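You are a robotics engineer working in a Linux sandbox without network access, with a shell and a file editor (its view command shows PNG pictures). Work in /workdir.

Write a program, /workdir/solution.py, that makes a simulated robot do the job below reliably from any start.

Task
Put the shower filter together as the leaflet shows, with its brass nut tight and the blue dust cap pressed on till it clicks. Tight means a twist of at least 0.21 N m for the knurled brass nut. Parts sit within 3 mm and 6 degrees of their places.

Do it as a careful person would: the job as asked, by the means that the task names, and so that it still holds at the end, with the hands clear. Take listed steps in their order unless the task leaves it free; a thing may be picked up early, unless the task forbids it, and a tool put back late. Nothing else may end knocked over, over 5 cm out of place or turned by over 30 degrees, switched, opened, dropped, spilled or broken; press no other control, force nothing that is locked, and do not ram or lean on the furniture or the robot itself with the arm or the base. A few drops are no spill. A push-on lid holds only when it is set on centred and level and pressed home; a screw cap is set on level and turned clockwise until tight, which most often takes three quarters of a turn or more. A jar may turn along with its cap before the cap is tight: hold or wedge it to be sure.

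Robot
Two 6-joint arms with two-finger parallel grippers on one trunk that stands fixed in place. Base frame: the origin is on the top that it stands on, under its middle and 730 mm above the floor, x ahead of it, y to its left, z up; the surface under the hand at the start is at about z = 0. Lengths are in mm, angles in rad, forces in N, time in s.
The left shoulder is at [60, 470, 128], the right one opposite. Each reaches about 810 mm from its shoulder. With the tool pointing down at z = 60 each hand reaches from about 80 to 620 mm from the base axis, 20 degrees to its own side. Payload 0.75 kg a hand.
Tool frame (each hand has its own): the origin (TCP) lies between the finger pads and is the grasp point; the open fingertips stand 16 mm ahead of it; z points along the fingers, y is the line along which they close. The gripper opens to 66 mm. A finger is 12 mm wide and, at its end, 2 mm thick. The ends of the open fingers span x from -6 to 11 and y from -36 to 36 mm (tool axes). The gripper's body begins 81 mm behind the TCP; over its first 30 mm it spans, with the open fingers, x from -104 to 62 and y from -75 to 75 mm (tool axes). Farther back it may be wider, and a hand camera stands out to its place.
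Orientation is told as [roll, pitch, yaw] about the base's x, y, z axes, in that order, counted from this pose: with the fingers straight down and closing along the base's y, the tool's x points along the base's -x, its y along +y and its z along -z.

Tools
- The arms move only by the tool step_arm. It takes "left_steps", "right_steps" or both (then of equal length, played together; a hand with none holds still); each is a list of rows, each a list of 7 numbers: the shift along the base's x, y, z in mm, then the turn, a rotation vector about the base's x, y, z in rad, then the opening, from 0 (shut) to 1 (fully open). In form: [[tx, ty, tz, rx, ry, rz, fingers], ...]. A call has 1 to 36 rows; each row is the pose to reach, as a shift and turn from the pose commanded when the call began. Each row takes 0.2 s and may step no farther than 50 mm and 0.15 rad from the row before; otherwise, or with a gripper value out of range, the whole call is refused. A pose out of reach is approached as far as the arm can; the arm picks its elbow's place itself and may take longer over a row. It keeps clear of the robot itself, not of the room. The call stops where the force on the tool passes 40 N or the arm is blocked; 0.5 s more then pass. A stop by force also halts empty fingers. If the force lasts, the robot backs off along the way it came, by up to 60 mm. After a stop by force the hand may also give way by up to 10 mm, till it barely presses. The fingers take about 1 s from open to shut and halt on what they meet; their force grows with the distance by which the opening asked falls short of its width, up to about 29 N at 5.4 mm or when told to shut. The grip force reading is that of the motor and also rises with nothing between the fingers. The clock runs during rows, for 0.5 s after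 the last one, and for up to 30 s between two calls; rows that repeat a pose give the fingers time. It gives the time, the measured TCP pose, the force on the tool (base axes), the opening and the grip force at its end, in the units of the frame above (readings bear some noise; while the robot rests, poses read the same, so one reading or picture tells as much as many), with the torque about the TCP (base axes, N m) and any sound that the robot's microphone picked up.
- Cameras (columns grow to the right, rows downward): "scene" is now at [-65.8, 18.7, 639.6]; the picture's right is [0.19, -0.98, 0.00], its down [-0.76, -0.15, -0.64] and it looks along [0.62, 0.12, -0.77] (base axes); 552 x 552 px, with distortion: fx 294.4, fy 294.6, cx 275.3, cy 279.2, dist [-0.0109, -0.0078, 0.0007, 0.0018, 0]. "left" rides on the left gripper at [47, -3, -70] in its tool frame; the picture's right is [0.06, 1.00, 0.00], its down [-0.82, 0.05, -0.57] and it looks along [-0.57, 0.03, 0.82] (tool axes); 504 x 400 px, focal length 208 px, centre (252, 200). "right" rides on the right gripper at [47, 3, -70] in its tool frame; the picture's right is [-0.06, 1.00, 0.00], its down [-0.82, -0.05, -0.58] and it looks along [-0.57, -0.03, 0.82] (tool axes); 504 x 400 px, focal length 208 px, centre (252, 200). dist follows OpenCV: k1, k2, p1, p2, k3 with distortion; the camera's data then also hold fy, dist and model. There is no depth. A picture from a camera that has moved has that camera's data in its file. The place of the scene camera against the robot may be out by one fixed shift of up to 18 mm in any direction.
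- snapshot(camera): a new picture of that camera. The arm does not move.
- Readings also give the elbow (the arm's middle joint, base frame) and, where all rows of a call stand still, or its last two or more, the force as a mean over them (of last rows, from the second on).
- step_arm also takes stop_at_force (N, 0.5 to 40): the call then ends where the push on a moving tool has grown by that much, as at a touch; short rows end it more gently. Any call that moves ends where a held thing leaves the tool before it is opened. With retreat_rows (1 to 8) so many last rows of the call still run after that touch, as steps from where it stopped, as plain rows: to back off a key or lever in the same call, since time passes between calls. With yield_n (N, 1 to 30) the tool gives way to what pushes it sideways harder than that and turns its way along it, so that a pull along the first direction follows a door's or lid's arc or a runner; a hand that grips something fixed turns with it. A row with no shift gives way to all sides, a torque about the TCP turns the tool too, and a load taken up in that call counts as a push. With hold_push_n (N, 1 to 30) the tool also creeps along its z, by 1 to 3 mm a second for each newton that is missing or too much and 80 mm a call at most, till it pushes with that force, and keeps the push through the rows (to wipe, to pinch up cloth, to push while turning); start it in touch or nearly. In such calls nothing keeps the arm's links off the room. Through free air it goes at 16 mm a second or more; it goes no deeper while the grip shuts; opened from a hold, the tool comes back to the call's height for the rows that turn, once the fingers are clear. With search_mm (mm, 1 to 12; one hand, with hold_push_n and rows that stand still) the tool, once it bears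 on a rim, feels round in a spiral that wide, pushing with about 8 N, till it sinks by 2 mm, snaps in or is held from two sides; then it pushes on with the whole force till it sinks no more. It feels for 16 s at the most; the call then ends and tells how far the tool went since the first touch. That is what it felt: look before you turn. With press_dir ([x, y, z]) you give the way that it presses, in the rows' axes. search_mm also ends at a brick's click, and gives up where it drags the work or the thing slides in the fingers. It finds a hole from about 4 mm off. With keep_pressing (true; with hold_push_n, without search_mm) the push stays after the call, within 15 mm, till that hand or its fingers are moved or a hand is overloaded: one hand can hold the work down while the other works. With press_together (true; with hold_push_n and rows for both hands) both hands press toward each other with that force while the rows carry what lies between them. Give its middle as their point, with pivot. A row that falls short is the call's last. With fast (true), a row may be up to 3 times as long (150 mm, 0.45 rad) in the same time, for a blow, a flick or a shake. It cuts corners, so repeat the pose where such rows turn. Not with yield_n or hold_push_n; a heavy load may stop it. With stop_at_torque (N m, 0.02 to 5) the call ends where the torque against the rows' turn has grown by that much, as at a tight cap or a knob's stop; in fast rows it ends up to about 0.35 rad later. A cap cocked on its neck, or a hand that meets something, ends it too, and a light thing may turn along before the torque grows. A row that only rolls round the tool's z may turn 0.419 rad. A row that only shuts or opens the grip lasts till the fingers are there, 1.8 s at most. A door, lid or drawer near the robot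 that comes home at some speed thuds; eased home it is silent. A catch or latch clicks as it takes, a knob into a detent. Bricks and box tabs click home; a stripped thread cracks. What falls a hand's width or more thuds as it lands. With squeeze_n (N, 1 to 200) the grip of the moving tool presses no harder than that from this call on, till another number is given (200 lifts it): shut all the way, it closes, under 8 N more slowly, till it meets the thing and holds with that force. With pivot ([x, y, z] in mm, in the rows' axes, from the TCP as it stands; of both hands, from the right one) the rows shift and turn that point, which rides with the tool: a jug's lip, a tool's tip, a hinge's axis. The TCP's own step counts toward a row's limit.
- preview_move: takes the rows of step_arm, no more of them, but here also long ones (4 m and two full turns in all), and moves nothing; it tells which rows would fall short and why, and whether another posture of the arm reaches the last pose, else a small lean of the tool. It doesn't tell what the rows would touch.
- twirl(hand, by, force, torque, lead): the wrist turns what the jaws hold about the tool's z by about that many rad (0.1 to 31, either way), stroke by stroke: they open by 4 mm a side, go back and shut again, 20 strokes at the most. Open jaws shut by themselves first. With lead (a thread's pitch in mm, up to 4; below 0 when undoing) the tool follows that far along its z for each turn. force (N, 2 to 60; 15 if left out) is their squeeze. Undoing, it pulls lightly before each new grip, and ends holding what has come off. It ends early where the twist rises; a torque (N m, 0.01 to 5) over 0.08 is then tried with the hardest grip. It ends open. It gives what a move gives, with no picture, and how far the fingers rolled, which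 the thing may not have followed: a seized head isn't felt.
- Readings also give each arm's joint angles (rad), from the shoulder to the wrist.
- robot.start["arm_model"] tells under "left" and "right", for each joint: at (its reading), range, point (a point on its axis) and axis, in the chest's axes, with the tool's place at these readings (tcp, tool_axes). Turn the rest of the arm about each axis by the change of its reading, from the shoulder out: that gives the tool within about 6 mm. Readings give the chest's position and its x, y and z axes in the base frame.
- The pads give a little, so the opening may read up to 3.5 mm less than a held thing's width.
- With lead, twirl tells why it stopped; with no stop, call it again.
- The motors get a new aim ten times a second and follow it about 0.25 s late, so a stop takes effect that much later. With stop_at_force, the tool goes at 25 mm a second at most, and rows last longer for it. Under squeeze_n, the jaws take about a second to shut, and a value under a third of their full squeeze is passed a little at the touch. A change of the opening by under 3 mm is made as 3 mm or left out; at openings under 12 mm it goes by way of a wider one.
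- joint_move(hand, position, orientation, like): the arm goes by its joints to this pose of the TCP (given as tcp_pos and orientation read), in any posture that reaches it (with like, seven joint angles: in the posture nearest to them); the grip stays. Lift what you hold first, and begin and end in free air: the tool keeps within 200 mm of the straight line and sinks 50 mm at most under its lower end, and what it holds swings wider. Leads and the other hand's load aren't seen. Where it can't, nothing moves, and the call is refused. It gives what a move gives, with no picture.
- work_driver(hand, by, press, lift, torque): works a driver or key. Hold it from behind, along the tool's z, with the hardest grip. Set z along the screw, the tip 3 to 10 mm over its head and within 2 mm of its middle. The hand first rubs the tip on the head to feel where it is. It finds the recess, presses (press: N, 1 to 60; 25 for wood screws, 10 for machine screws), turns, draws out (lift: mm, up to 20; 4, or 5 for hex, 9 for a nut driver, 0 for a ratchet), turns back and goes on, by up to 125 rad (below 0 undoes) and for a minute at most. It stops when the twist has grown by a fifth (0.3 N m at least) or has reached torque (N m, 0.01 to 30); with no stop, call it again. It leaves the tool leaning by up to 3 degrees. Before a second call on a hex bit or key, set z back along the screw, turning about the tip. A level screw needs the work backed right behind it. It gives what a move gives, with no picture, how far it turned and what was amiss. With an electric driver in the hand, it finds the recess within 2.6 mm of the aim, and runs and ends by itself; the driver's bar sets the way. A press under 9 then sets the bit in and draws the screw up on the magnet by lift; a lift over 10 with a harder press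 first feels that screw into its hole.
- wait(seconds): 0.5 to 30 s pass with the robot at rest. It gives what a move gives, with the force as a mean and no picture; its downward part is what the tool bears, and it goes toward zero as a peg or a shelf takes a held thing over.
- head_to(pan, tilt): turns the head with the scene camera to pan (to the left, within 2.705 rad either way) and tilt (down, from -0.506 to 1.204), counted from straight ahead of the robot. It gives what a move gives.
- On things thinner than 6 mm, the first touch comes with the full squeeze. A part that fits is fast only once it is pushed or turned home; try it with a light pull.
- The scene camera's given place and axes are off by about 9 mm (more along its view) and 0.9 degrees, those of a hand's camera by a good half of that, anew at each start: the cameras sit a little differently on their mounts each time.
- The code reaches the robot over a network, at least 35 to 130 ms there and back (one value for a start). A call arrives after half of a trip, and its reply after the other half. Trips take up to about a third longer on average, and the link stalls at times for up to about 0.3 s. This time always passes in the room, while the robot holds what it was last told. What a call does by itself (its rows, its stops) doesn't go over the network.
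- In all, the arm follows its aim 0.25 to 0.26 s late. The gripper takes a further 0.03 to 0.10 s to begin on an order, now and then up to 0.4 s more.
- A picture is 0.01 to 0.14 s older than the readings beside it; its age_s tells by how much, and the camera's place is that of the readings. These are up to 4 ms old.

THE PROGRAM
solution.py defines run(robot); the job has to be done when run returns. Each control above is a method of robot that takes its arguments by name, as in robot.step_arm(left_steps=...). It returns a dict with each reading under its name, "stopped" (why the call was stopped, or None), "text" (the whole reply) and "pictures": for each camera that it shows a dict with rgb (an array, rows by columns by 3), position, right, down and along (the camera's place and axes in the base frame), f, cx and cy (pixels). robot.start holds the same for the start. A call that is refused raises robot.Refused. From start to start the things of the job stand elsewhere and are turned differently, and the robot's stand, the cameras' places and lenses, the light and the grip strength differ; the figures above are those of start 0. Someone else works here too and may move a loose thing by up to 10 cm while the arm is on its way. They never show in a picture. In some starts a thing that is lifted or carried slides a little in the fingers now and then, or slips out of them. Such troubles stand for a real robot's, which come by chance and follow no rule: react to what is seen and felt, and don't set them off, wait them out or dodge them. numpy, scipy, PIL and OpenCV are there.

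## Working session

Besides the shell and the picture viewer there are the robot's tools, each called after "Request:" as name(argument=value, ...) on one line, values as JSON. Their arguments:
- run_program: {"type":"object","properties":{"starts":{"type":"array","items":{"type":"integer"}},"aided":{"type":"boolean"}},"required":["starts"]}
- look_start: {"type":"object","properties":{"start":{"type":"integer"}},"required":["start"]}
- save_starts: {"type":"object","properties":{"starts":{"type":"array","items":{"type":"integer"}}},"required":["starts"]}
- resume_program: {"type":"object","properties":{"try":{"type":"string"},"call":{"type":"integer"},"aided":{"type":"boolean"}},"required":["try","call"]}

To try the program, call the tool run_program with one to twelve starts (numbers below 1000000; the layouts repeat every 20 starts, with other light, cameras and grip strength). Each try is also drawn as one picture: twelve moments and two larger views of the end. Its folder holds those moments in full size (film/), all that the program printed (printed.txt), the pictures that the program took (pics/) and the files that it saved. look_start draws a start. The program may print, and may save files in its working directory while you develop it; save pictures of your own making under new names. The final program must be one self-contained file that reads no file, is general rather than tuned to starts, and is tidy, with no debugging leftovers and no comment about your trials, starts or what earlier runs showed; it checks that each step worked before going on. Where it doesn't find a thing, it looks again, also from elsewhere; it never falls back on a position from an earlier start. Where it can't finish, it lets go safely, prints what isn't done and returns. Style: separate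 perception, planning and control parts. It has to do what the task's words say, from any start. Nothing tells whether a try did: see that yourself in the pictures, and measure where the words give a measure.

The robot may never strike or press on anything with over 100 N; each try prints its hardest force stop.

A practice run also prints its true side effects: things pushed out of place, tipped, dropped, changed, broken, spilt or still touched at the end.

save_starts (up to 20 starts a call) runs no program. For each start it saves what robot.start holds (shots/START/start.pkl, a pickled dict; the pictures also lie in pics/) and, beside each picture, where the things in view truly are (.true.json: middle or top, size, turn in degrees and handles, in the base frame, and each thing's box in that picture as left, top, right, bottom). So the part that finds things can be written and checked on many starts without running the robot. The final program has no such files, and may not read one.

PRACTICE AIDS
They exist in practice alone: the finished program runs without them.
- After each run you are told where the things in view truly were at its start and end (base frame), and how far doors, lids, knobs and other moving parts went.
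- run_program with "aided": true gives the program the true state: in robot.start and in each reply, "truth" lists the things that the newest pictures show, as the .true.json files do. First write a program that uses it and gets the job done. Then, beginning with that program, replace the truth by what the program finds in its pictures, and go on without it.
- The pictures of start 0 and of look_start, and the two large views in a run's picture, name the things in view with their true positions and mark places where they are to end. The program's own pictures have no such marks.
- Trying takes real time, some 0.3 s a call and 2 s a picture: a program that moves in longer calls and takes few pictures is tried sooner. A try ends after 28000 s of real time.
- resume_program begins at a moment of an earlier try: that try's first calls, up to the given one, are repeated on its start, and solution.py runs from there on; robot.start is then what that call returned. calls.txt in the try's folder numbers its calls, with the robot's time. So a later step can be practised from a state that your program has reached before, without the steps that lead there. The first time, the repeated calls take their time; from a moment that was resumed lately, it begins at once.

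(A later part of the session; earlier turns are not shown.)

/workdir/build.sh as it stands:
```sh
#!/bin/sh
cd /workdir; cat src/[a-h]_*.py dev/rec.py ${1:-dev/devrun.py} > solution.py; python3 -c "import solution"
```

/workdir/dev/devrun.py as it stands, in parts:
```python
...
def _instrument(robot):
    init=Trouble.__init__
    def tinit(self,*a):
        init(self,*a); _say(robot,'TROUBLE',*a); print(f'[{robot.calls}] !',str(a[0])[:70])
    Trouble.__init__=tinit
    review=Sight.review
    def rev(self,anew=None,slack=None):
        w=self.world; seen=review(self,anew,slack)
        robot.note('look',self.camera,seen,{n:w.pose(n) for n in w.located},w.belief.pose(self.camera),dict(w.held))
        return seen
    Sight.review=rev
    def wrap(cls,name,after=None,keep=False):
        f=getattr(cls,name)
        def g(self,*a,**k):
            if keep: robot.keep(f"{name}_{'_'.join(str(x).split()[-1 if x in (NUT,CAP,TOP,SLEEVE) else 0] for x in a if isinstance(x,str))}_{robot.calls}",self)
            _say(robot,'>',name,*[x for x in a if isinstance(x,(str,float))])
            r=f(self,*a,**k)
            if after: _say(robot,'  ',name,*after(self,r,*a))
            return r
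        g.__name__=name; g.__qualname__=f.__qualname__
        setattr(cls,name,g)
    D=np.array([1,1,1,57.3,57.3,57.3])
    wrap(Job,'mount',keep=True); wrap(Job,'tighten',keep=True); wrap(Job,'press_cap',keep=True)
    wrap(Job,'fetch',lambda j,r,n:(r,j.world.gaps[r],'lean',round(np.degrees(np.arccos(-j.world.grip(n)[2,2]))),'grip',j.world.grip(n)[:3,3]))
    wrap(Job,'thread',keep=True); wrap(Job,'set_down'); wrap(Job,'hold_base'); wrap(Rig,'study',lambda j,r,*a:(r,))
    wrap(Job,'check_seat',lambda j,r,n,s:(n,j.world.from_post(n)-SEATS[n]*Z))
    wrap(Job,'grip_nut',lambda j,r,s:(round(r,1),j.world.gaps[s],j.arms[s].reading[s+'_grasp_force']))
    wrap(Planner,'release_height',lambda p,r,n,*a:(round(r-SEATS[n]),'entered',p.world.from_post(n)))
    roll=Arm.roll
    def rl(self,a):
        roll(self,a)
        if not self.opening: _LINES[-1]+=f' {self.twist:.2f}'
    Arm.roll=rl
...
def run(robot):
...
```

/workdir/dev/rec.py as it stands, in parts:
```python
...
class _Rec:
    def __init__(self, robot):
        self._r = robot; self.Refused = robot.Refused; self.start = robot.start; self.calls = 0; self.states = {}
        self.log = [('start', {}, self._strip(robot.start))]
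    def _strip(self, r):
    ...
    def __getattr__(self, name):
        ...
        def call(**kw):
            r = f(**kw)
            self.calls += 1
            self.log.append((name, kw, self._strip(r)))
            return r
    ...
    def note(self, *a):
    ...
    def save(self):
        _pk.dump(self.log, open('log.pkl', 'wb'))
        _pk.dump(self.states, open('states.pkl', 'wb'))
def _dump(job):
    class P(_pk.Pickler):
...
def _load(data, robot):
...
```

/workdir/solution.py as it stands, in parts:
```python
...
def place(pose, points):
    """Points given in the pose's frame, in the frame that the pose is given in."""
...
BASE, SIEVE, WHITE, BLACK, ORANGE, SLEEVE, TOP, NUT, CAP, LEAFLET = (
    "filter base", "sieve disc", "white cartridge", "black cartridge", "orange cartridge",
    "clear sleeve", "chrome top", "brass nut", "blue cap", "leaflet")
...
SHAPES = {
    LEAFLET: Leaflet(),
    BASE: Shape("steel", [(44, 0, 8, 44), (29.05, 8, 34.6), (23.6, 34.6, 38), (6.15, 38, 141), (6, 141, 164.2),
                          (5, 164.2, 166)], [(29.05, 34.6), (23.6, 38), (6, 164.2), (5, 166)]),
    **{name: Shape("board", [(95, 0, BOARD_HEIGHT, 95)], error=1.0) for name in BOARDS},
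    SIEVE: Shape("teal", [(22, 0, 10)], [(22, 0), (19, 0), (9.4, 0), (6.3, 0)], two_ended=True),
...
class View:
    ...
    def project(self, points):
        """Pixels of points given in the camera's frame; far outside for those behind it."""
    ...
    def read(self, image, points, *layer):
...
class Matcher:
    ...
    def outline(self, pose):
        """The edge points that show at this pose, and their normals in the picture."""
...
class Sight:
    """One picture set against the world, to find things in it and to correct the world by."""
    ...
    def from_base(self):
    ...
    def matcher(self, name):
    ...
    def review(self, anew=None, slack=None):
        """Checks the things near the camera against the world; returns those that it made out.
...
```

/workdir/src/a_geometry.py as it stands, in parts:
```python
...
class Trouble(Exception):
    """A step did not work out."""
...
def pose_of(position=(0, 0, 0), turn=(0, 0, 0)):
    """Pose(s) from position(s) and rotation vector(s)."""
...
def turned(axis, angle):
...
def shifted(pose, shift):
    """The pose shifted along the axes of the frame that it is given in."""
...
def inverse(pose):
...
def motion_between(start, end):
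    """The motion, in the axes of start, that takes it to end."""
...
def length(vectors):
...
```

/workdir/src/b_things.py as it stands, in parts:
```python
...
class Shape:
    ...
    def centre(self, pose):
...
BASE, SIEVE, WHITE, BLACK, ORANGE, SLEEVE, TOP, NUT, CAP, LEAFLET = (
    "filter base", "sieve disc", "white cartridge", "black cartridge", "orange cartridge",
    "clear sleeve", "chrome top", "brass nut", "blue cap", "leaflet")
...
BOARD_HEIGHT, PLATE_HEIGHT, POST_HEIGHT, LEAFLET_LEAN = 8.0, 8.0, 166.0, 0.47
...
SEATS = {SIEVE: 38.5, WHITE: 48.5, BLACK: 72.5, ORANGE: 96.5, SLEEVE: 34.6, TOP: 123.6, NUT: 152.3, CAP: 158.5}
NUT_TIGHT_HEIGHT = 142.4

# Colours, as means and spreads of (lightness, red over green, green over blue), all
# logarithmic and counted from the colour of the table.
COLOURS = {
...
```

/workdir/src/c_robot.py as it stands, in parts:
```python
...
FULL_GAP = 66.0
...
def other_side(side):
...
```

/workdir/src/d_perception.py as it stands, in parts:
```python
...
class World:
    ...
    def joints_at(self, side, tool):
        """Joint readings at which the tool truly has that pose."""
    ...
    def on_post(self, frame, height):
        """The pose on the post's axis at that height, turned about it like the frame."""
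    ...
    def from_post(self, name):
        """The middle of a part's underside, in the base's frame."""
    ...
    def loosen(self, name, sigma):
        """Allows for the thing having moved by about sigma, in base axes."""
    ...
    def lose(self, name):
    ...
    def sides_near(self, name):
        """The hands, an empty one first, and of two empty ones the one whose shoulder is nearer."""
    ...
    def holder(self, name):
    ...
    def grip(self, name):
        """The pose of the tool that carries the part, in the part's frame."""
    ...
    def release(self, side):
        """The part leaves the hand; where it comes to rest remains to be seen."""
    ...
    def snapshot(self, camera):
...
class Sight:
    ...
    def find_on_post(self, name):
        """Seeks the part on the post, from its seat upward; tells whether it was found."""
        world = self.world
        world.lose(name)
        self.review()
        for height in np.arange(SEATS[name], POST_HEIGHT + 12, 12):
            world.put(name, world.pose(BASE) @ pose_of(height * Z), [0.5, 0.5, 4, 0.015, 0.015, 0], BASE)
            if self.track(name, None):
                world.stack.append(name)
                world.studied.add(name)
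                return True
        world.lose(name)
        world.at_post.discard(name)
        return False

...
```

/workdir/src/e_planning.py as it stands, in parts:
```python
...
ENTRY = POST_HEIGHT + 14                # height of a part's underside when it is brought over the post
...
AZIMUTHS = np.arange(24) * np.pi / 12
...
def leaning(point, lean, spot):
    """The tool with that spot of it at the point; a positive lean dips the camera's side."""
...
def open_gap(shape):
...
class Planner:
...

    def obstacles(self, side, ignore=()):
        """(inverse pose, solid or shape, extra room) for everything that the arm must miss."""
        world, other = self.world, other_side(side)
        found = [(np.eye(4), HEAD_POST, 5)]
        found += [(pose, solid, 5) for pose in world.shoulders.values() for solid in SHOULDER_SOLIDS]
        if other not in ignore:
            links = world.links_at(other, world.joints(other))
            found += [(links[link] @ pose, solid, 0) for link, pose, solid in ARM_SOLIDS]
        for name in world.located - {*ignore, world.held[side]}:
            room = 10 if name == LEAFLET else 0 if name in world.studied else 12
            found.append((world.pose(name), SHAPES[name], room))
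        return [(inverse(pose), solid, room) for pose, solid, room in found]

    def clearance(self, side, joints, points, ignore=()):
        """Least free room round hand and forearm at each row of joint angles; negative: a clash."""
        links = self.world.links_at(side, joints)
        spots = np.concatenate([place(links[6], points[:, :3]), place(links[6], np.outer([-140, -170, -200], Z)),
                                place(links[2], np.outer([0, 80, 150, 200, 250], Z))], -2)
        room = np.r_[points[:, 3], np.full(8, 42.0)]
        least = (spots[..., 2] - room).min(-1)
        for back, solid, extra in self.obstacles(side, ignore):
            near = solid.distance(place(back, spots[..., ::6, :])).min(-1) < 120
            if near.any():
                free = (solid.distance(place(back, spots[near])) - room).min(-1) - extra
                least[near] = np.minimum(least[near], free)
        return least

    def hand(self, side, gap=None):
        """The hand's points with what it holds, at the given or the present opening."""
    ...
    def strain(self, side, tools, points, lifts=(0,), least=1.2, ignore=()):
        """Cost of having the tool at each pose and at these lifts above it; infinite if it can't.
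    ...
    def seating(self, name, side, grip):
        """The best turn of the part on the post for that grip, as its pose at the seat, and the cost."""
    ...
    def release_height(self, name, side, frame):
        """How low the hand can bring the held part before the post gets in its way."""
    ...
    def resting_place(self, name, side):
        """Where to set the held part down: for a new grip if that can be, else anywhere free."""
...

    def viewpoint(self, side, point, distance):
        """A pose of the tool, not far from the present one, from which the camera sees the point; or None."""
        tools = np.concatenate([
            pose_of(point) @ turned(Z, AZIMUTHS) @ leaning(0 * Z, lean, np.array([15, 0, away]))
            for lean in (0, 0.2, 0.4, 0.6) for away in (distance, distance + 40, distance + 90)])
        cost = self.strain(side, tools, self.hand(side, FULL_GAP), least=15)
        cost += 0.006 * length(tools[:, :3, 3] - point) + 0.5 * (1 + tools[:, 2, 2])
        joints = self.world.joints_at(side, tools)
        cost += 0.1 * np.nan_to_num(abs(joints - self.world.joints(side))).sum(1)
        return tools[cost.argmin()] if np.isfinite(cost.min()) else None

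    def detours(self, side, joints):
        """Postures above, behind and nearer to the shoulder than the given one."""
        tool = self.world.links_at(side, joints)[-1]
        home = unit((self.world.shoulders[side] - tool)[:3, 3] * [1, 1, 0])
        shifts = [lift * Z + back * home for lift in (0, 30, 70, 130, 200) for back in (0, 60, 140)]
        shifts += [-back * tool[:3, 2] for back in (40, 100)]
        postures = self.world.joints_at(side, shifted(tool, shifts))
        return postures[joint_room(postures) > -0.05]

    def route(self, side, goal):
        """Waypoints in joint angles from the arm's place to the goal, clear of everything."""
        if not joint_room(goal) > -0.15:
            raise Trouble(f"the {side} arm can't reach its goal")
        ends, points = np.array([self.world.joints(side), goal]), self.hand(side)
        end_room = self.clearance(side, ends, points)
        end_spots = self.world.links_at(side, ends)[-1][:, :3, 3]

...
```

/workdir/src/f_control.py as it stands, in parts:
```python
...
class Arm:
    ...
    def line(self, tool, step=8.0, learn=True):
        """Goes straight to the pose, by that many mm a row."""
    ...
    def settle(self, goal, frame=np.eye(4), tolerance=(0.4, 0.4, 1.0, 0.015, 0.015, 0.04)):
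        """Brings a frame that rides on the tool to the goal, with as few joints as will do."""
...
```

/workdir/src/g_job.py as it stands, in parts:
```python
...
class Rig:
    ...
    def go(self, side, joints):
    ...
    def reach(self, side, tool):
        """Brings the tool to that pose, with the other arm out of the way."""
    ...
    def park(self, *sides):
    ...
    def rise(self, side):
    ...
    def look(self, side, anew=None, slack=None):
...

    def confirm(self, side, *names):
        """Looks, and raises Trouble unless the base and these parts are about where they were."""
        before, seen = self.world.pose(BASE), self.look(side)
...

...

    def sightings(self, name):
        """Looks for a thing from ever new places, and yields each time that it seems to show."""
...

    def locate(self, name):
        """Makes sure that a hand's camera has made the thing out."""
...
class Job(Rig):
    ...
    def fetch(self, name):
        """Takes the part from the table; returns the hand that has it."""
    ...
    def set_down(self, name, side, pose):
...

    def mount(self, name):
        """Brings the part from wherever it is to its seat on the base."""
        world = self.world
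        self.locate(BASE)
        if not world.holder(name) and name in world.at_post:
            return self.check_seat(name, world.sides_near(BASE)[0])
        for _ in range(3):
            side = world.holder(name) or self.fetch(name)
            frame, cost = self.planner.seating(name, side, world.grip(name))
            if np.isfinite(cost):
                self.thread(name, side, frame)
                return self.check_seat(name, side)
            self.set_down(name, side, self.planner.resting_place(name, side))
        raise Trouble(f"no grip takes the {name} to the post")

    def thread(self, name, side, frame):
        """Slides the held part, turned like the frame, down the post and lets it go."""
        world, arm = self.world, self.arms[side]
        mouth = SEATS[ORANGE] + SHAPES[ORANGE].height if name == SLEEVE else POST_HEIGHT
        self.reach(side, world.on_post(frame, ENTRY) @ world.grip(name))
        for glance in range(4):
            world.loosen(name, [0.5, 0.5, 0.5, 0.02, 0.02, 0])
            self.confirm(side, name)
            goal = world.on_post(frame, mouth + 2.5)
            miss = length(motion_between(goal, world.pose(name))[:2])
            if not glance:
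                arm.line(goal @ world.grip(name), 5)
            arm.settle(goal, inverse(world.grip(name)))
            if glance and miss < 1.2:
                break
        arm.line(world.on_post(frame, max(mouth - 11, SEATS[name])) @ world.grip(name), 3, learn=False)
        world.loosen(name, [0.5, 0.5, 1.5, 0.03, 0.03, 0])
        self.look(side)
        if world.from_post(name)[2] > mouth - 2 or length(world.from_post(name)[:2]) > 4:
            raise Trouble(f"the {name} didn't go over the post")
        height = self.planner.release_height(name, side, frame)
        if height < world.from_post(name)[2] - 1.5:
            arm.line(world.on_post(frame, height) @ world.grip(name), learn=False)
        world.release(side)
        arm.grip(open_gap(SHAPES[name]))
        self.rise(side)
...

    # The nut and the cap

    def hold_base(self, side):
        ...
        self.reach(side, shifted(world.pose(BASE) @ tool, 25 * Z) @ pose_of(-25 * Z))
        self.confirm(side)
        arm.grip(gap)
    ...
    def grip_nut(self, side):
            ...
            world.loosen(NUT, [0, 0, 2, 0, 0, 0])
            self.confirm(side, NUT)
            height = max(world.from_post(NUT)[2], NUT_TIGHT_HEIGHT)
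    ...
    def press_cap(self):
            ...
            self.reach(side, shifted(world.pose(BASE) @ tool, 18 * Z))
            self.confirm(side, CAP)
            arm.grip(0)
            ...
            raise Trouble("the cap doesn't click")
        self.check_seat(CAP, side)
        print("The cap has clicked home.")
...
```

Request:
run_program(starts=[0,1,3], aided=true)

```text
start 0: the program ran to its end; ended at 533 s after 215 calls; force stops 0; side effects: none; picture: runs/020_start0/film.png
truly, at the start (base frame, mm): filter base middle [277.0, 132.0, 83.0], turned -42.0 degrees; sieve disc middle [346.0, 417.0, 13.0], turned -20.0 degrees; white felt cartridge middle [252.0, 271.0, 12.0], turned 4.0 degrees; black carbon cartridge middle [304.0, 503.0, 20.0], turned 168.0 degrees; orange mineral cartridge middle [372.0, 339.0, 20.0], turned 165.0 degrees; clear filter sleeve middle [438.0, -222.0, 51.0], turned 45.0 degrees; chrome filter top middle [391.0, -18.0, 18.0], turned -18.0 degrees; knurled brass nut middle [259.0, -46.0, 14.0], turned -64.0 degrees; blue dust cap middle [318.0, -247.0, 8.0], turned -60.0 degrees; housing board middle [338.0, -113.0, 4.0], turned -81.0 degrees; cartridge board middle [324.0, 420.0, 4.0], turned -103.0 degrees; shower filter leaflet middle [586.0, 103.0, 133.0], turned -97.0 degrees
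truly, at the end (base frame, mm): filter base middle [277.0, 132.0, 83.0], turned -42.0 degrees; sieve disc middle [274.0, 134.0, 44.0], turned -69.0 degrees; white felt cartridge middle [275.0, 134.0, 61.0], turned -6.0 degrees; black carbon cartridge middle [274.0, 134.0, 85.0], turned 106.0 degrees; orange mineral cartridge middle [275.0, 134.0, 109.0], turned 134.0 degrees; clear filter sleeve middle [112.0, 153.0, 47.0], turned -114.0 degrees; chrome filter top middle [391.0, -18.0, 18.0], turned -18.0 degrees; knurled brass nut middle [259.0, -46.0, 14.0], turned -64.0 degrees; blue dust cap middle [318.0, -247.0, 8.0], turned -60.0 degrees; cartridge board middle [324.0, 420.0, 4.0], turned -103.0 degrees; housing board middle [338.0, -113.0, 4.0], turned -81.0 degrees
[143] ! the filter base doesn't show where it should be
[151] ! the filter base doesn't show where it should be
[159] ! the filter base doesn't show where it should be
[168] ! the filter base doesn't show where it should be
[176] ! the filter base doesn't show where it should be
[185] ! the filter base doesn't show where it should be
[194] ! the filter base doesn't show where it should be
[203] ! the filter base doesn't show where it should be
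Gave up: the filter base doesn't show where it should be. Not done: put the clear sleeve on; put the chrome top on; put the brass nut on; tighten the nut; put the blue cap on; press the cap home.
calls 215 robot time 533.0 cpu 55

start 1: the program ran to its end; ended at 544 s after 218 calls; force stops 0; side effects: none; picture: runs/020_start1/film.png
truly, at the start (base frame, mm): filter base middle [335.0, 15.0, 83.0], turned -131.0 degrees; sieve disc middle [343.0, 330.0, 13.0], turned -118.0 degrees; white felt cartridge middle [271.0, 177.0, 12.0], turned 13.0 degrees; black carbon cartridge middle [253.0, 369.0, 20.0], turned 173.0 degrees; orange mineral cartridge middle [398.0, 214.0, 20.0], turned 94.0 degrees; clear filter sleeve middle [333.0, -162.0, 55.0], turned 140.0 degrees; chrome filter top middle [430.0, -118.0, 14.0], turned 159.0 degrees; knurled brass nut middle [454.0, -213.0, 6.0], turned 124.0 degrees; blue dust cap middle [217.0, -249.0, 8.0], turned -94.0 degrees; housing board middle [335.0, -230.0, 4.0], turned -90.0 degrees; cartridge board middle [323.0, 298.0, 4.0], turned -96.0 degrees; shower filter leaflet middle [592.0, 74.0, 133.0], turned -90.0 degrees
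truly, at the end (base frame, mm): filter base middle [335.0, 15.0, 83.0], turned -131.0 degrees; sieve disc middle [337.0, 17.0, 44.0], turned -153.0 degrees; white felt cartridge middle [336.0, 18.0, 61.0], turned 11.0 degrees; black carbon cartridge middle [337.0, 17.0, 85.0], turned -177.0 degrees; orange mineral cartridge middle [337.0, 17.0, 109.0], turned 83.0 degrees; clear filter sleeve middle [207.0, -56.0, 47.0], turned 160.0 degrees; chrome filter top middle [430.0, -118.0, 14.0], turned 159.0 degrees; knurled brass nut middle [454.0, -213.0, 6.0], turned 124.0 degrees; blue dust cap middle [217.0, -249.0, 8.0], turned -94.0 degrees; cartridge board middle [325.0, 300.0, 4.0], turned -96.0 degrees; housing board middle [335.0, -230.0, 4.0], turned -90.0 degrees
[163] ! the filter base doesn't show where it should be
[169] ! the filter base doesn't show where it should be
[175] ! the filter base doesn't show where it should be
[182] ! the filter base doesn't show where it should be
[189] ! the filter base doesn't show where it should be
[195] ! the filter base doesn't show where it should be
[202] ! the filter base doesn't show where it should be
[209] ! the filter base doesn't show where it should be
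Gave up: the filter base doesn't show where it should be. Not done: put the clear sleeve on; put the chrome top on; put the brass nut on; tighten the nut; put the blue cap on; press the cap home.
calls 218 robot time 543.9 cpu 59

start 3: the program ran to its end; ended at 272 s after 136 calls; force stops 0; side effects: none; picture: runs/020_start3/film.png
truly, at the start (base frame, mm): filter base middle [145.0, 7.0, 83.0], turned 121.0 degrees; sieve disc middle [216.0, 204.0, 13.0], turned 106.0 degrees; white felt cartridge middle [141.0, 208.0, 20.0], turned -32.0 degrees; black carbon cartridge middle [151.0, 330.0, 20.0], turned 68.0 degrees; orange mineral cartridge middle [338.0, 260.0, 18.0], turned -97.0 degrees; clear filter sleeve middle [343.0, -380.0, 51.0], turned 19.0 degrees; chrome filter top middle [310.0, -165.0, 14.0], turned 32.0 degrees; knurled brass nut middle [112.0, -181.0, 6.0], turned 19.0 degrees; blue dust cap middle [183.0, -410.0, 8.0], turned 24.0 degrees; shower filter leaflet middle [491.0, -9.0, 133.0], turned -97.0 degrees; housing board middle [235.0, -280.0, 4.0], turned -90.0 degrees; cartridge board middle [235.0, 240.0, 4.0], turned -90.0 degrees
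truly, at the end (base frame, mm): filter base middle [145.0, 7.0, 83.0], turned 121.0 degrees; sieve disc middle [146.0, 4.0, 44.0], turned 95.0 degrees; white felt cartridge middle [146.0, 4.0, 61.0], turned -39.0 degrees; black carbon cartridge middle [146.0, 4.0, 85.0], turned 47.0 degrees; orange mineral cartridge middle [338.0, 260.0, 18.0], turned -97.0 degrees; clear filter sleeve middle [343.0, -380.0, 51.0], turned 19.0 degrees; chrome filter top middle [310.0, -165.0, 14.0], turned 32.0 degrees; knurled brass nut middle [112.0, -181.0, 6.0], turned 19.0 degrees; blue dust cap middle [183.0, -410.0, 8.0], turned 24.0 degrees; housing board middle [235.0, -280.0, 4.0], turned -90.0 degrees; cartridge board middle [235.0, 240.0, 4.0], turned -90.0 degrees
[113] ! the black cartridge hangs above its seat
[116] ! the black cartridge hangs above its seat
[119] ! the black cartridge hangs above its seat
[122] ! the black cartridge hangs above its seat
[125] ! the black cartridge hangs above its seat
[128] ! the black cartridge hangs above its seat
[131] ! the black cartridge hangs above its seat
[134] ! the black cartridge hangs above its seat
Gave up: the black cartridge hangs above its seat. Not done: put the black cartridge on; put the orange cartridge on; put the clear sleeve on; put the chrome top on; put the brass nut on; tighten the nut; put the blue cap on; press the cap home.
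calls 136 robot time 272.4 cpu 39
```

```bash
cd /workdir; cat runs/020_start0/trace.txt | cut -c1-170 | head -60; cat dev/crop.py; cat dev/sheet.py; ls runs/020_start0/pics | wc -l
```

```text
[3] > study filter base left
[5]    study True
[5] > study sieve disc left
[7]    study True
[7] > study white cartridge left
[9]    study True
[9] > study black cartridge left
[11]    study True
[11] > study filter base right
[14]    study True
[14] > study clear sleeve right
[16]    study True
[16] > study chrome top right
[18]    study True
[18] > study brass nut right
[20]    study True
[20] > study blue cap right
[22]    study True
[22] > mount sieve disc
[22] > fetch sieve disc
[34]    fetch left 42.7 lean 1 grip [ 3.   0.1 18. ]
[34] > thread sieve disc left
[43] > release_height sieve disc left
[43]    release_height 36 entered [ -0.2  -0.8 155.8]
[46] > check_seat sieve disc left
[48]    check_seat sieve disc [ 0.3 -0.1  1.2]
[48] > mount white cartridge
[48] > fetch white cartridge
[57]    fetch left 41.7 lean 1 grip [ 1.7  0.  20.8]
[57] > thread white cartridge left
[73] > release_height white cartridge left
[73]    release_height 24 entered [ -0.1   0.7 156.5]
[76] > check_seat white cartridge left
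[78]    check_seat white cartridge [-0.  -0.3 -0.7]
[78] > mount black cartridge
[78] > fetch black cartridge
[88]    fetch left 41.8 lean 0 grip [ 2.2  0.  21.3]
[88] > thread black cartridge left
[98] > release_height black cartridge left
[98]    release_height 0 entered [  0.2  -0.3 154.3]
[101] > check_seat black cartridge left
[103]    check_seat black cartridge [0.2 0.2 0.6]
[103] > mount orange cartridge
[103] > fetch orange cartridge
[114]    fetch left 41.7 lean 1 grip [ 3.3 -0.1 19.7]
[114] > thread orange cartridge left
[121] > release_height orange cartridge left
[121]    release_height 0 entered [  0.2  -0.3 156.1]
[124] > check_seat orange cartridge left
[126]    check_seat orange cartridge [ 0.4 -0.2  0. ]
[126] > mount clear sleeve
[126] > fetch clear sleeve
[140]    fetch right 54.7 lean 46 grip [-6.8 -1.1 88.5]
[140] > thread clear sleeve right
[143] TROUBLE the filter base doesn't show where it should be
[143] > mount clear sleeve
[143] > study filter base left
[147]    study True
[147] > thread clear sleeve right
[151] TROUBLE the filter base doesn't show where it should be
import pickle,sys,numpy as np,cv2
from PIL import Image
# args: run:index:x0:y0:size   (picture is shown rotated by 180 degrees)
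out=[]
for a in sys.argv[1:]:
    run,i,*k=a.split(':');L=pickle.load(open(f'/workdir/runs/{run}/log.pkl','rb'));(c,p),=L[1:][int(i)][2]['pictures'].items()
    im=p['rgb'][::-1,::-1] if c!='scene' else p['rgb'];x,y,s=map(int,k) if k else (152,150,200)
    out.append(cv2.resize(np.ascontiguousarray(im[y:y+s,x:x+s]),(480,480),interpolation=cv2.INTER_CUBIC))
n=min(4,len(out))
while len(out)%n: out.append(out[0]*0)
Image.fromarray(np.vstack([np.hstack(out[i:i+n]) for i in range(0,len(out),n)])).save('/tmp/s.png')
import sys, glob
from PIL import Image, ImageDraw
def sheet(files,out,cols=3,scale=1.0,rot=False,crop=None):
    ims=[Image.open(f).convert('RGB') for f in files]
    if crop: ims=[i.crop(crop) for i in ims]
    if rot: ims=[i.rotate(180) for i in ims]
    ims=[i.resize((int(i.width*scale),int(i.height*scale)),Image.LANCZOS) for i in ims]
    w=max(i.width for i in ims);h=max(i.height for i in ims)
    rows=(len(ims)+cols-1)//cols
    W=Image.new('RGB',(w*min(cols,len(ims)),h*rows))
    for k,i in enumerate(ims):
        ImageDraw.Draw(i).text((3,3),files[k].split('/')[-1],fill=(255,255,0))
        W.paste(i,((k%cols)*w,(k//cols)*h))
    W.save(out)
if __name__=='__main__':
    import argparse
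    a=argparse.ArgumentParser();a.add_argument('files',nargs='+');a.add_argument('-o',default='/tmp/s.png');a.add_argument('-c',type=int,default=3);a.add_argument('-s',type=float,default=1);a.add_argument('-r',action='store_true');a.add_argument('-k',type=int,nargs=4)
    a=a.parse_args(); sheet(a.files,a.o,a.c,a.s,a.r,a.k)
122
```

```bash
cd /workdir && python3 - <<'EOF'
def sub(f,a,b,n=1):
    s=open(f).read(); assert a in s,(f,a); open(f,'w').write(s.replace(a,b,n))
sub('dev/devrun.py',"""    review=Sight.review
    def rev(self,anew=None,slack=None):
        w=self.world; seen=review(self,anew,slack)
        robot.note('look',self.camera,seen,{n:w.pose(n) for n in w.located},w.belief.pose(self.camera),dict(w.held))
        return seen
    Sight.review=rev
""","""    def logged(name):
        f=getattr(Sight,name)
        def g(self,*a,**k):
            if getattr(self,'_in',0): return f(self,*a,**k)
            before=_zl.compress(_dump(self.world),1); self._in=1
            try: r=f(self,*a,**k)
            finally: self._in=0
            robot.sights.setdefault(robot.calls,[]).append((self.camera,name,a,k,r,before,_zl.compress(_dump(self.world),1)))
            return r
        setattr(Sight,name,g)
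    for name in ('review','find','find_on_post'): logged(name)
""")
sub('dev/rec.py',"self.states = {}","self.states = {}; self.sights = {}")
sub('dev/rec.py',"        _pk.dump(self.states, open('states.pkl', 'wb'))","        _pk.dump(self.states, open('states.pkl', 'wb'))\n        _pk.dump(self.sights, open('sights.pkl', 'wb'))")
sub('dev/rec.py',"self.log.append((name, kw, self._strip(r)))","self.log.append((name, kw, dict(self._strip(r), call=self.calls)))")
EOF
./build.sh
cat > dev/rp.py <<'EOF'
# replays a run's replies through the present solution.py (same calls assumed) to regenerate its dev files
import sys,pickle,os
sys.path.insert(0,'/workdir'); import solution as S
os.chdir('/workdir/runs/'+sys.argv[1])
L=[e for e in pickle.load(open('log.pkl','rb')) if e[0]!='note']
class R:
    start=L[0][2]; i=0
    class Refused(Exception): pass
    def __getattr__(s,n):
        def c(**k):
            R.i+=1; assert L[R.i][0]==n,(R.i,n,L[R.i][0]); return L[R.i][2]
        return c
S.run(R())
EOF
cat > dev/L.py <<'EOF'
# library: from L import *
import sys,pickle,zlib,numpy as np,cv2,functools
sys.path.insert(0,'/workdir'); import solution as S
from solution import *
from PIL import Image
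np.set_printoptions(precision=2,suppress=True,linewidth=200)
@functools.lru_cache(3)
def load(run):
    L=[e for e in pickle.load(open(f'/workdir/runs/{run}/log.pkl','rb')) if e[0]!='note']
    return {r.get('call',0):(n,k,r) for n,k,r in L}, pickle.load(open(f'/workdir/runs/{run}/sights.pkl','rb'))
class _R: start={}
def world(run,call,after=False,k=0):
    return S._load(zlib.decompress(load(run)[1][call][k][6 if after else 5]),_R)
def sight(run,call,after=False,k=0):
    (cam,pic),=load(run)[0][call][2]['pictures'].items()
    return Sight(world(run,call,after,k),cam,pic)
def redo(run,call,k=0):
    s=sight(run,call,k=k); _,name,a,kw,r,*_=load(run)[1][call][k]
    return s,getattr(s,name)(*a,**kw),r
def truth(run,call):
    return {t['name']:t for t in load(run)[0][call][2].get('truth',[])}
def draw(s,zoom=2,crop=None,names=None,size=None,overlay=True):
    v=s.view; im=cv2.resize(v.rgb,None,fx=zoom,fy=zoom,interpolation=cv2.INTER_CUBIC)
    for n in (names or s.world.located) if overlay else ():
        pose=s.from_base()@s.world.pose(n)
        if (pose@SHAPES[n].middle)[2,3]<20: continue
        pts,_=s.matcher(n).outline(pose)
        for p in v.project(place(pose,pts)) if len(pts) else ():
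            cv2.circle(im,tuple(int(x) for x in np.rint((p+.5)*zoom-.5)),1 if zoom>2 else 0,(255,0,0) if n!=BASE else (0,255,0),-1)
    if crop is not None:
        c=v.project(place(s.from_base(),np.array(crop[0],float))[0]); h=crop[1]
        im=cv2.getRectSubPix(im,(int(2*h*zoom),)*2,tuple(float(x) for x in c*zoom))
    if s.camera!='scene': im=im[::-1,::-1]
    return np.ascontiguousarray(im)
def show(ims,cols=2,out='/tmp/s.png'):
    h=max(i.shape[0] for i in ims);w=max(i.shape[1] for i in ims);cols=min(cols,len(ims))
    W=np.zeros((h*-(-len(ims)//cols),w*cols,3),np.uint8)
    for k,i in enumerate(ims): W[k//cols*h:k//cols*h+i.shape[0],k%cols*w:k%cols*w+i.shape[1]]=i
    Image.fromarray(W).save(out)
EOF
export OMP_NUM_THREADS=1; (python3 dev/rp.py 020_start0 | tail -1) & (python3 dev/rp.py 020_start3 | tail -1); wait; python3 dev/rp.py 020_start1 | tail -1; grep -v '>' runs/020_start3/trace.txt | tail -22 | head -12;  grep -v '>' runs/020_start1/trace.txt | head -24 | tail -17
cd dev; python3 -c "
from L import *
print(list(load('020_start0')[1])[-20:],list(load('020_start1')[1])[-20:],list(load('020_start3')[1])[-12:])
a=sight('020_start0',143,1);b=sight('020_start1',163,1);c=sight('020_start3',113,1,-1)
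show([draw(a,1.5),draw(b,1.5),draw(c,4,(c.world.pose(BASE)[:3,3]+80*Z,70)),draw(c,4,(c.world.pose(BASE)[:3,3]+80*Z,70),overlay=0)])"
```

```text
calls 136 robot time 272.4 cpu 39
calls 215 robot time 533.0 cpu 56
calls 218 robot time 543.9 cpu 57
[9]    study True
[12]    study True
[14]    study True
[16]    study True
[18]    study True
[20]    study True
[31]    fetch left 42.5 lean 1 grip [ 3.1  0.  18. ]
[49]    release_height 36 entered [ -0.2  -0.7 151.4]
[54]    check_seat sieve disc [ 0.3 -0.1  1.5]
[64]    fetch left 41.7 lean 0 grip [ 3.7  0.1 21.1]
[76]    release_height 24 entered [  0.   -0.7 162.3]
[81]    check_seat white cartridge [-0.2 -0.3 -0.1]
[35]    fetch left 42.8 lean 14 grip [-0.6 -0.3 18.4]
[51]    release_height 33 entered [ -0.3   0.6 152.3]
[56]    check_seat sieve disc [ 0.2 -0.   1.6]
[68]    fetch left 42.1 lean 12 grip [ 0.2 -0.2 22. ]
[85]    release_height 21 entered [ -0.7  -0.3 148.4]
[90]    check_seat white cartridge [-0.3 -0.1 -0.6]
[103]    fetch left 41.8 lean 12 grip [ 0.3 -0.  21.5]
[119]    release_height 0 entered [  0.6  -0.9 156.2]
[124]    check_seat black cartridge [ 0.2 -0.1  0.1]
[135]    fetch left 42.1 lean 12 grip [ 0.3 -0.2 21. ]
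[144]    release_height 0 entered [ -0.    0.1 154.3]
[149]    check_seat orange cartridge [-0.2  0.1 -0.3]
[161]    fetch right 54.7 lean 22 grip [-1.4  0.1 91.8]
[163] TROUBLE the filter base doesn't show where it should be
[166]    study True
[169] TROUBLE the filter base doesn't show where it should be
[172]    study True
[130, 133, 140, 143, 147, 151, 155, 159, 164, 168, 172, 176, 181, 185, 190, 194, 199, 203, 205, 213] [153, 156, 161, 163, 166, 169, 172, 175, 179, 182, 186, 189, 192, 195, 199, 202, 206, 209, 211, 217] [93, 95, 103, 108, 113, 116, 119, 122, 125, 128, 131, 134]
```

View /tmp/s.png

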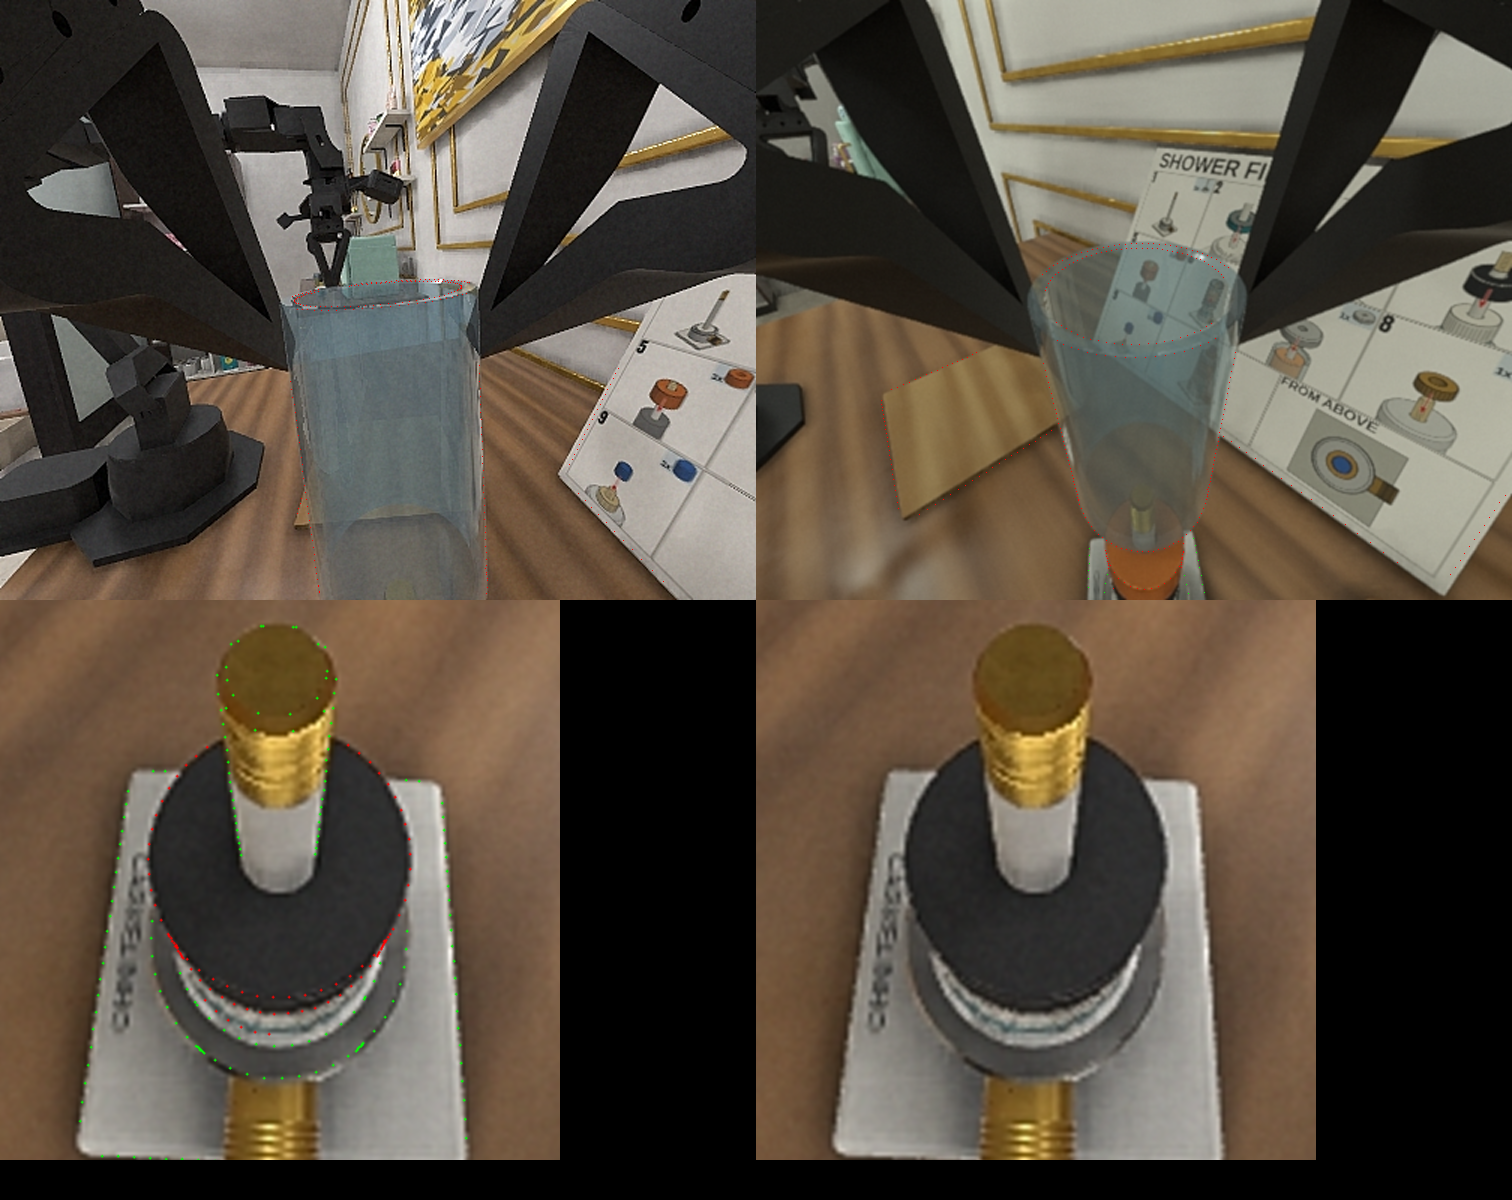

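```bash
cd /workdir && cat > dev/ed.py <<'EOF'
def sub(f,a,b,n=1):
    f='/workdir/'+f if '/' in f else __import__('glob').glob(f'/workdir/src/{f}_*.py')[0]
    s=open(f).read(); assert a in s,(f,a); assert n!=1 or s.count(a)==1,(f,a,'twice'); open(f,'w').write(s.replace(a,b))
def cut(f,a,b,new):
    """replace from the start of a up to (not including) b"""
    f='/workdir/'+f if '/' in f else __import__('glob').glob(f'/workdir/src/{f}_*.py')[0]
    s=open(f).read(); i=s.index(a); j=s.index(b,i+1) if b else len(s); open(f,'w').write(s[:i]+new+s[j:])
EOF
cd dev && python3 - <<'EOF'
from ed import *
sub('e','''    def obstacles(self, side, ignore=()):
        """(inverse pose, solid or shape, extra room) for everything that the arm must miss."""''','''    def obstacles(self, side, ignore, drops):
        """(inverse pose, solid or shape, extra room) for everything that the arm must miss."""''')
sub('e','''            found += [(links[link] @ pose, solid, 0) for link, pose, solid in ARM_SOLIDS]''','''            found += [(shifted(links[link] @ pose, -drop * Z), solid, 0)
                      for link, pose, solid in ARM_SOLIDS for drop in drops]''')
sub('e','''    def clearance(self, side, joints, points, ignore=()):
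        """Least free room round hand and forearm at each row of joint angles; negative: a clash."""''','''    def clearance(self, side, joints, points, ignore=(), drops=(0,)):
        """Least free room round hand and forearm at each row of joint angles; negative: a clash.

        The other arm counts as if lowered by each of the drops.
        """''')
sub('e','in self.obstacles(side, ignore):','in self.obstacles(side, ignore, drops):')
cut('e','    def viewpoint(','    def detours(','''    def viewpoint(self, side, point, distance):
        """A pose of the tool, not far from the present one, from which the camera sees the point; or None."""
        tools = np.concatenate([
            pose_of(point) @ turned(Z, AZIMUTHS) @ leaning(0 * Z, lean, np.array([15, 0, away]))
            for lean in (0, 0.2, 0.4, 0.6) for away in (distance, distance + 40, distance + 90)])
        cost = self.strain(side, tools, self.hand(side, FULL_GAP), least=15)
        cost += 0.006 * length(tools[:, :3, 3] - point) + 0.5 * (1 + tools[:, 2, 2])
        cost += 0.1 * np.nan_to_num(abs(self.world.joints_at(side, tools) - self.world.joints(side))).sum(1)
        return tools[cost.argmin()] if np.isfinite(cost.min()) else None

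    def lookout(self, side):
        """Joint angles from which the camera sees the whole post from aside; or None.

        There the hand and its line of sight stay clear of the other arm, even if that goes down.
        """
        point = self.world.centre(BASE) + 90 * Z
        tools = np.concatenate([
            pose_of(point) @ turned(Z, AZIMUTHS) @ leaning(0 * Z, lean, np.array([-25, 0, away]))
            for lean in (0.3, 0.5, 0.7, 0.9) for away in (130, 160, 200, 250)])
        joints, points = self.world.joints_at(side, tools), self.hand(side, FULL_GAP)
        cost = self.strain(side, tools, points, least=15)
        cost += 0.006 * length(tools[:, :3, 3] - point) + 2 * abs(tools[:, 2, 2] + 0.7)
        able, sight = np.isfinite(cost), [(0, 0, 40, 0), (-10, 0, 70, 0)]
        cost[able] += np.where(self.clearance(side, joints[able], np.r_[points, sight], (), (0, 60, 130)) > 20, 0, np.inf)
        return joints[cost.argmin()] if np.isfinite(cost.min()) else None

''')
cut('g','    def confirm(','    def sightings(','''    def confirm(self, sides, *names):
        """Looks with these hands; raises Trouble unless the base and the parts are about where they were."""
        before = self.world.pose(BASE)
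        seen = set().union(*map(self.look, sides))
        if BASE not in seen:
            self.world.studied.discard(BASE)
        for name in (BASE, *names):
            if name not in seen:
                raise Trouble(f"the {name} doesn't show where it should be")
        change = motion_between(before, self.world.pose(BASE))
        if length(change[:3]) > 20 or length(change[3:]) > 0.35:
            raise Trouble("the base has been moved")

    def view(self, side, point, distance):
        """Points the hand's camera at that point; tells whether it could."""
        tool = self.planner.viewpoint(side, point, distance)
        if tool is not None:
            self.reach(side, tool)
        return tool is not None

    def watch(self, side):
        """Points the hand's camera at the post from aside; tells whether it could."""
        joints = self.planner.lookout(side)
        if joints is not None and abs(joints - self.world.joints(side)).max() > 0.1:
            if not self.world.held[side] and self.world.gaps[side] < 55:
                self.arms[side].grip(FULL_GAP)
            self.go(side, joints)
        return joints is not None

    def study(self, name, side):
        """Looks at a thing from close by; tells whether it was made out."""
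        if name == BASE:
            self.park(other_side(side))
            return self.watch(side) and BASE in self.look(side)
        return self.view(side, self.world.centre(name), 150) and name in self.look(side, anew=name)

''')
cut('g','    def mount(','    # The nut and the cap','''    def mount(self, name):
        """Brings the part from wherever it is to its seat on the base."""
        world = self.world
        self.locate(BASE)
        if not world.holder(name) and name in world.at_post:
            return self.check_seat(name, world.sides_near(BASE))
        for _ in range(3):
            side = world.holder(name) or self.fetch(name)
            frame, cost = self.planner.seating(name, side, world.grip(name))
            if np.isfinite(cost):
                self.thread(name, side, frame)
                return self.check_seat(name, [other_side(side), side])
            self.set_down(name, side, self.planner.resting_place(name, side))
        raise Trouble(f"no grip takes the {name} to the post")

    def align(self, name, eyes, frame, height):
        """Lowers the held part to that height and centres it on the post's axis by sight."""
        world, arm = self.world, self.arms[self.world.holder(name)]
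        for glance in range(4):
            arm.line(world.on_post(frame, height) @ world.grip(name), 5) if not glance else None
            arm.settle(world.on_post(frame, height), inverse(world.grip(name)))
            aimed = world.from_post(name)
            world.loosen(name, [0.5, 0.5, 0.5, 0.02, 0.02, 0])
            self.confirm(eyes, name)
            if length(world.from_post(name)[:2]) < 0.6 or length((world.from_post(name) - aimed)[:2]) < 0.5:
                break
        arm.settle(world.on_post(frame, height), inverse(world.grip(name)))

    def thread(self, name, side, frame):
        """Slides the held part, turned like the frame, down the post and lets it go."""
        world, arm, other = self.world, self.arms[side], other_side(side)
        self.reach(side, world.on_post(frame, ENTRY) @ world.grip(name))
        eyes = [other] * self.watch(other) + [side]
        self.confirm(eyes, name)
        for mouth in MOUTHS.get(name, [POST_HEIGHT]):
            self.align(name, eyes, frame, mouth + 3)
            arm.line(world.on_post(frame, max(mouth - 11, SEATS[name])) @ world.grip(name), 3, learn=False)
            world.loosen(name, [0.5, 0.5, 1.5, 0.03, 0.03, 0])
            self.confirm(eyes)
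            if world.from_post(name)[2] > mouth - 2 or length(world.from_post(name)[:2]) > 4:
                raise Trouble(f"the {name} doesn't slide on")
        height = self.planner.release_height(name, side, frame)
        if height < world.from_post(name)[2] - 1.5:
            arm.line(world.on_post(frame, height) @ world.grip(name), learn=False)
        world.release(side)
        arm.grip(open_gap(SHAPES[name]))
        self.rise(side)

    def check_seat(self, name, sides):
        """Looks with one hand after the other until the part is seen to sit on its seat."""
        world = self.world
        world.loosen(BASE, [2, 2, 0, 0, 0, 0.03])
        for side in sides:
            if (self.watch(side) and world.snapshot(side).find_on_post(name)
                    and world.from_post(name)[2] < SEATS[name] + 2.2):
                return
            self.park(side)
        if name not in world.stack:
            world.at_post.discard(name)
        raise Trouble(f"the {name} doesn't sit on its seat")

''')
sub('g','self.confirm(side)','self.confirm([side])')
sub('g','self.confirm(side, NUT)','self.confirm([side], NUT)')
sub('g','self.confirm(side, CAP)','self.confirm([side], CAP)')
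sub('g','self.check_seat(CAP, side)','self.check_seat(CAP, [side, other_side(side)])')
sub('d','''        world.lose(name)
        world.at_post.discard(name)
''','''        world.lose(name)
''')
sub('b','NUT_TIGHT_HEIGHT = 142.4','''NUT_TIGHT_HEIGHT = 142.4

# The sleeve passes the post freely; it has to find its way over the cartridges and the base's collar.
MOUTHS = {SLEEVE: (120.5, 38.5)}''')
sub('dev/devrun.py',"wrap(Job,'set_down');","wrap(Job,'set_down'); wrap(Job,'align',lambda j,r,n,e,f,h:(e,motion_between(j.world.on_post(f,h),j.world.pose(n))*D));")
EOF
cd .. && ./build.sh
```

```text
(no output)
```

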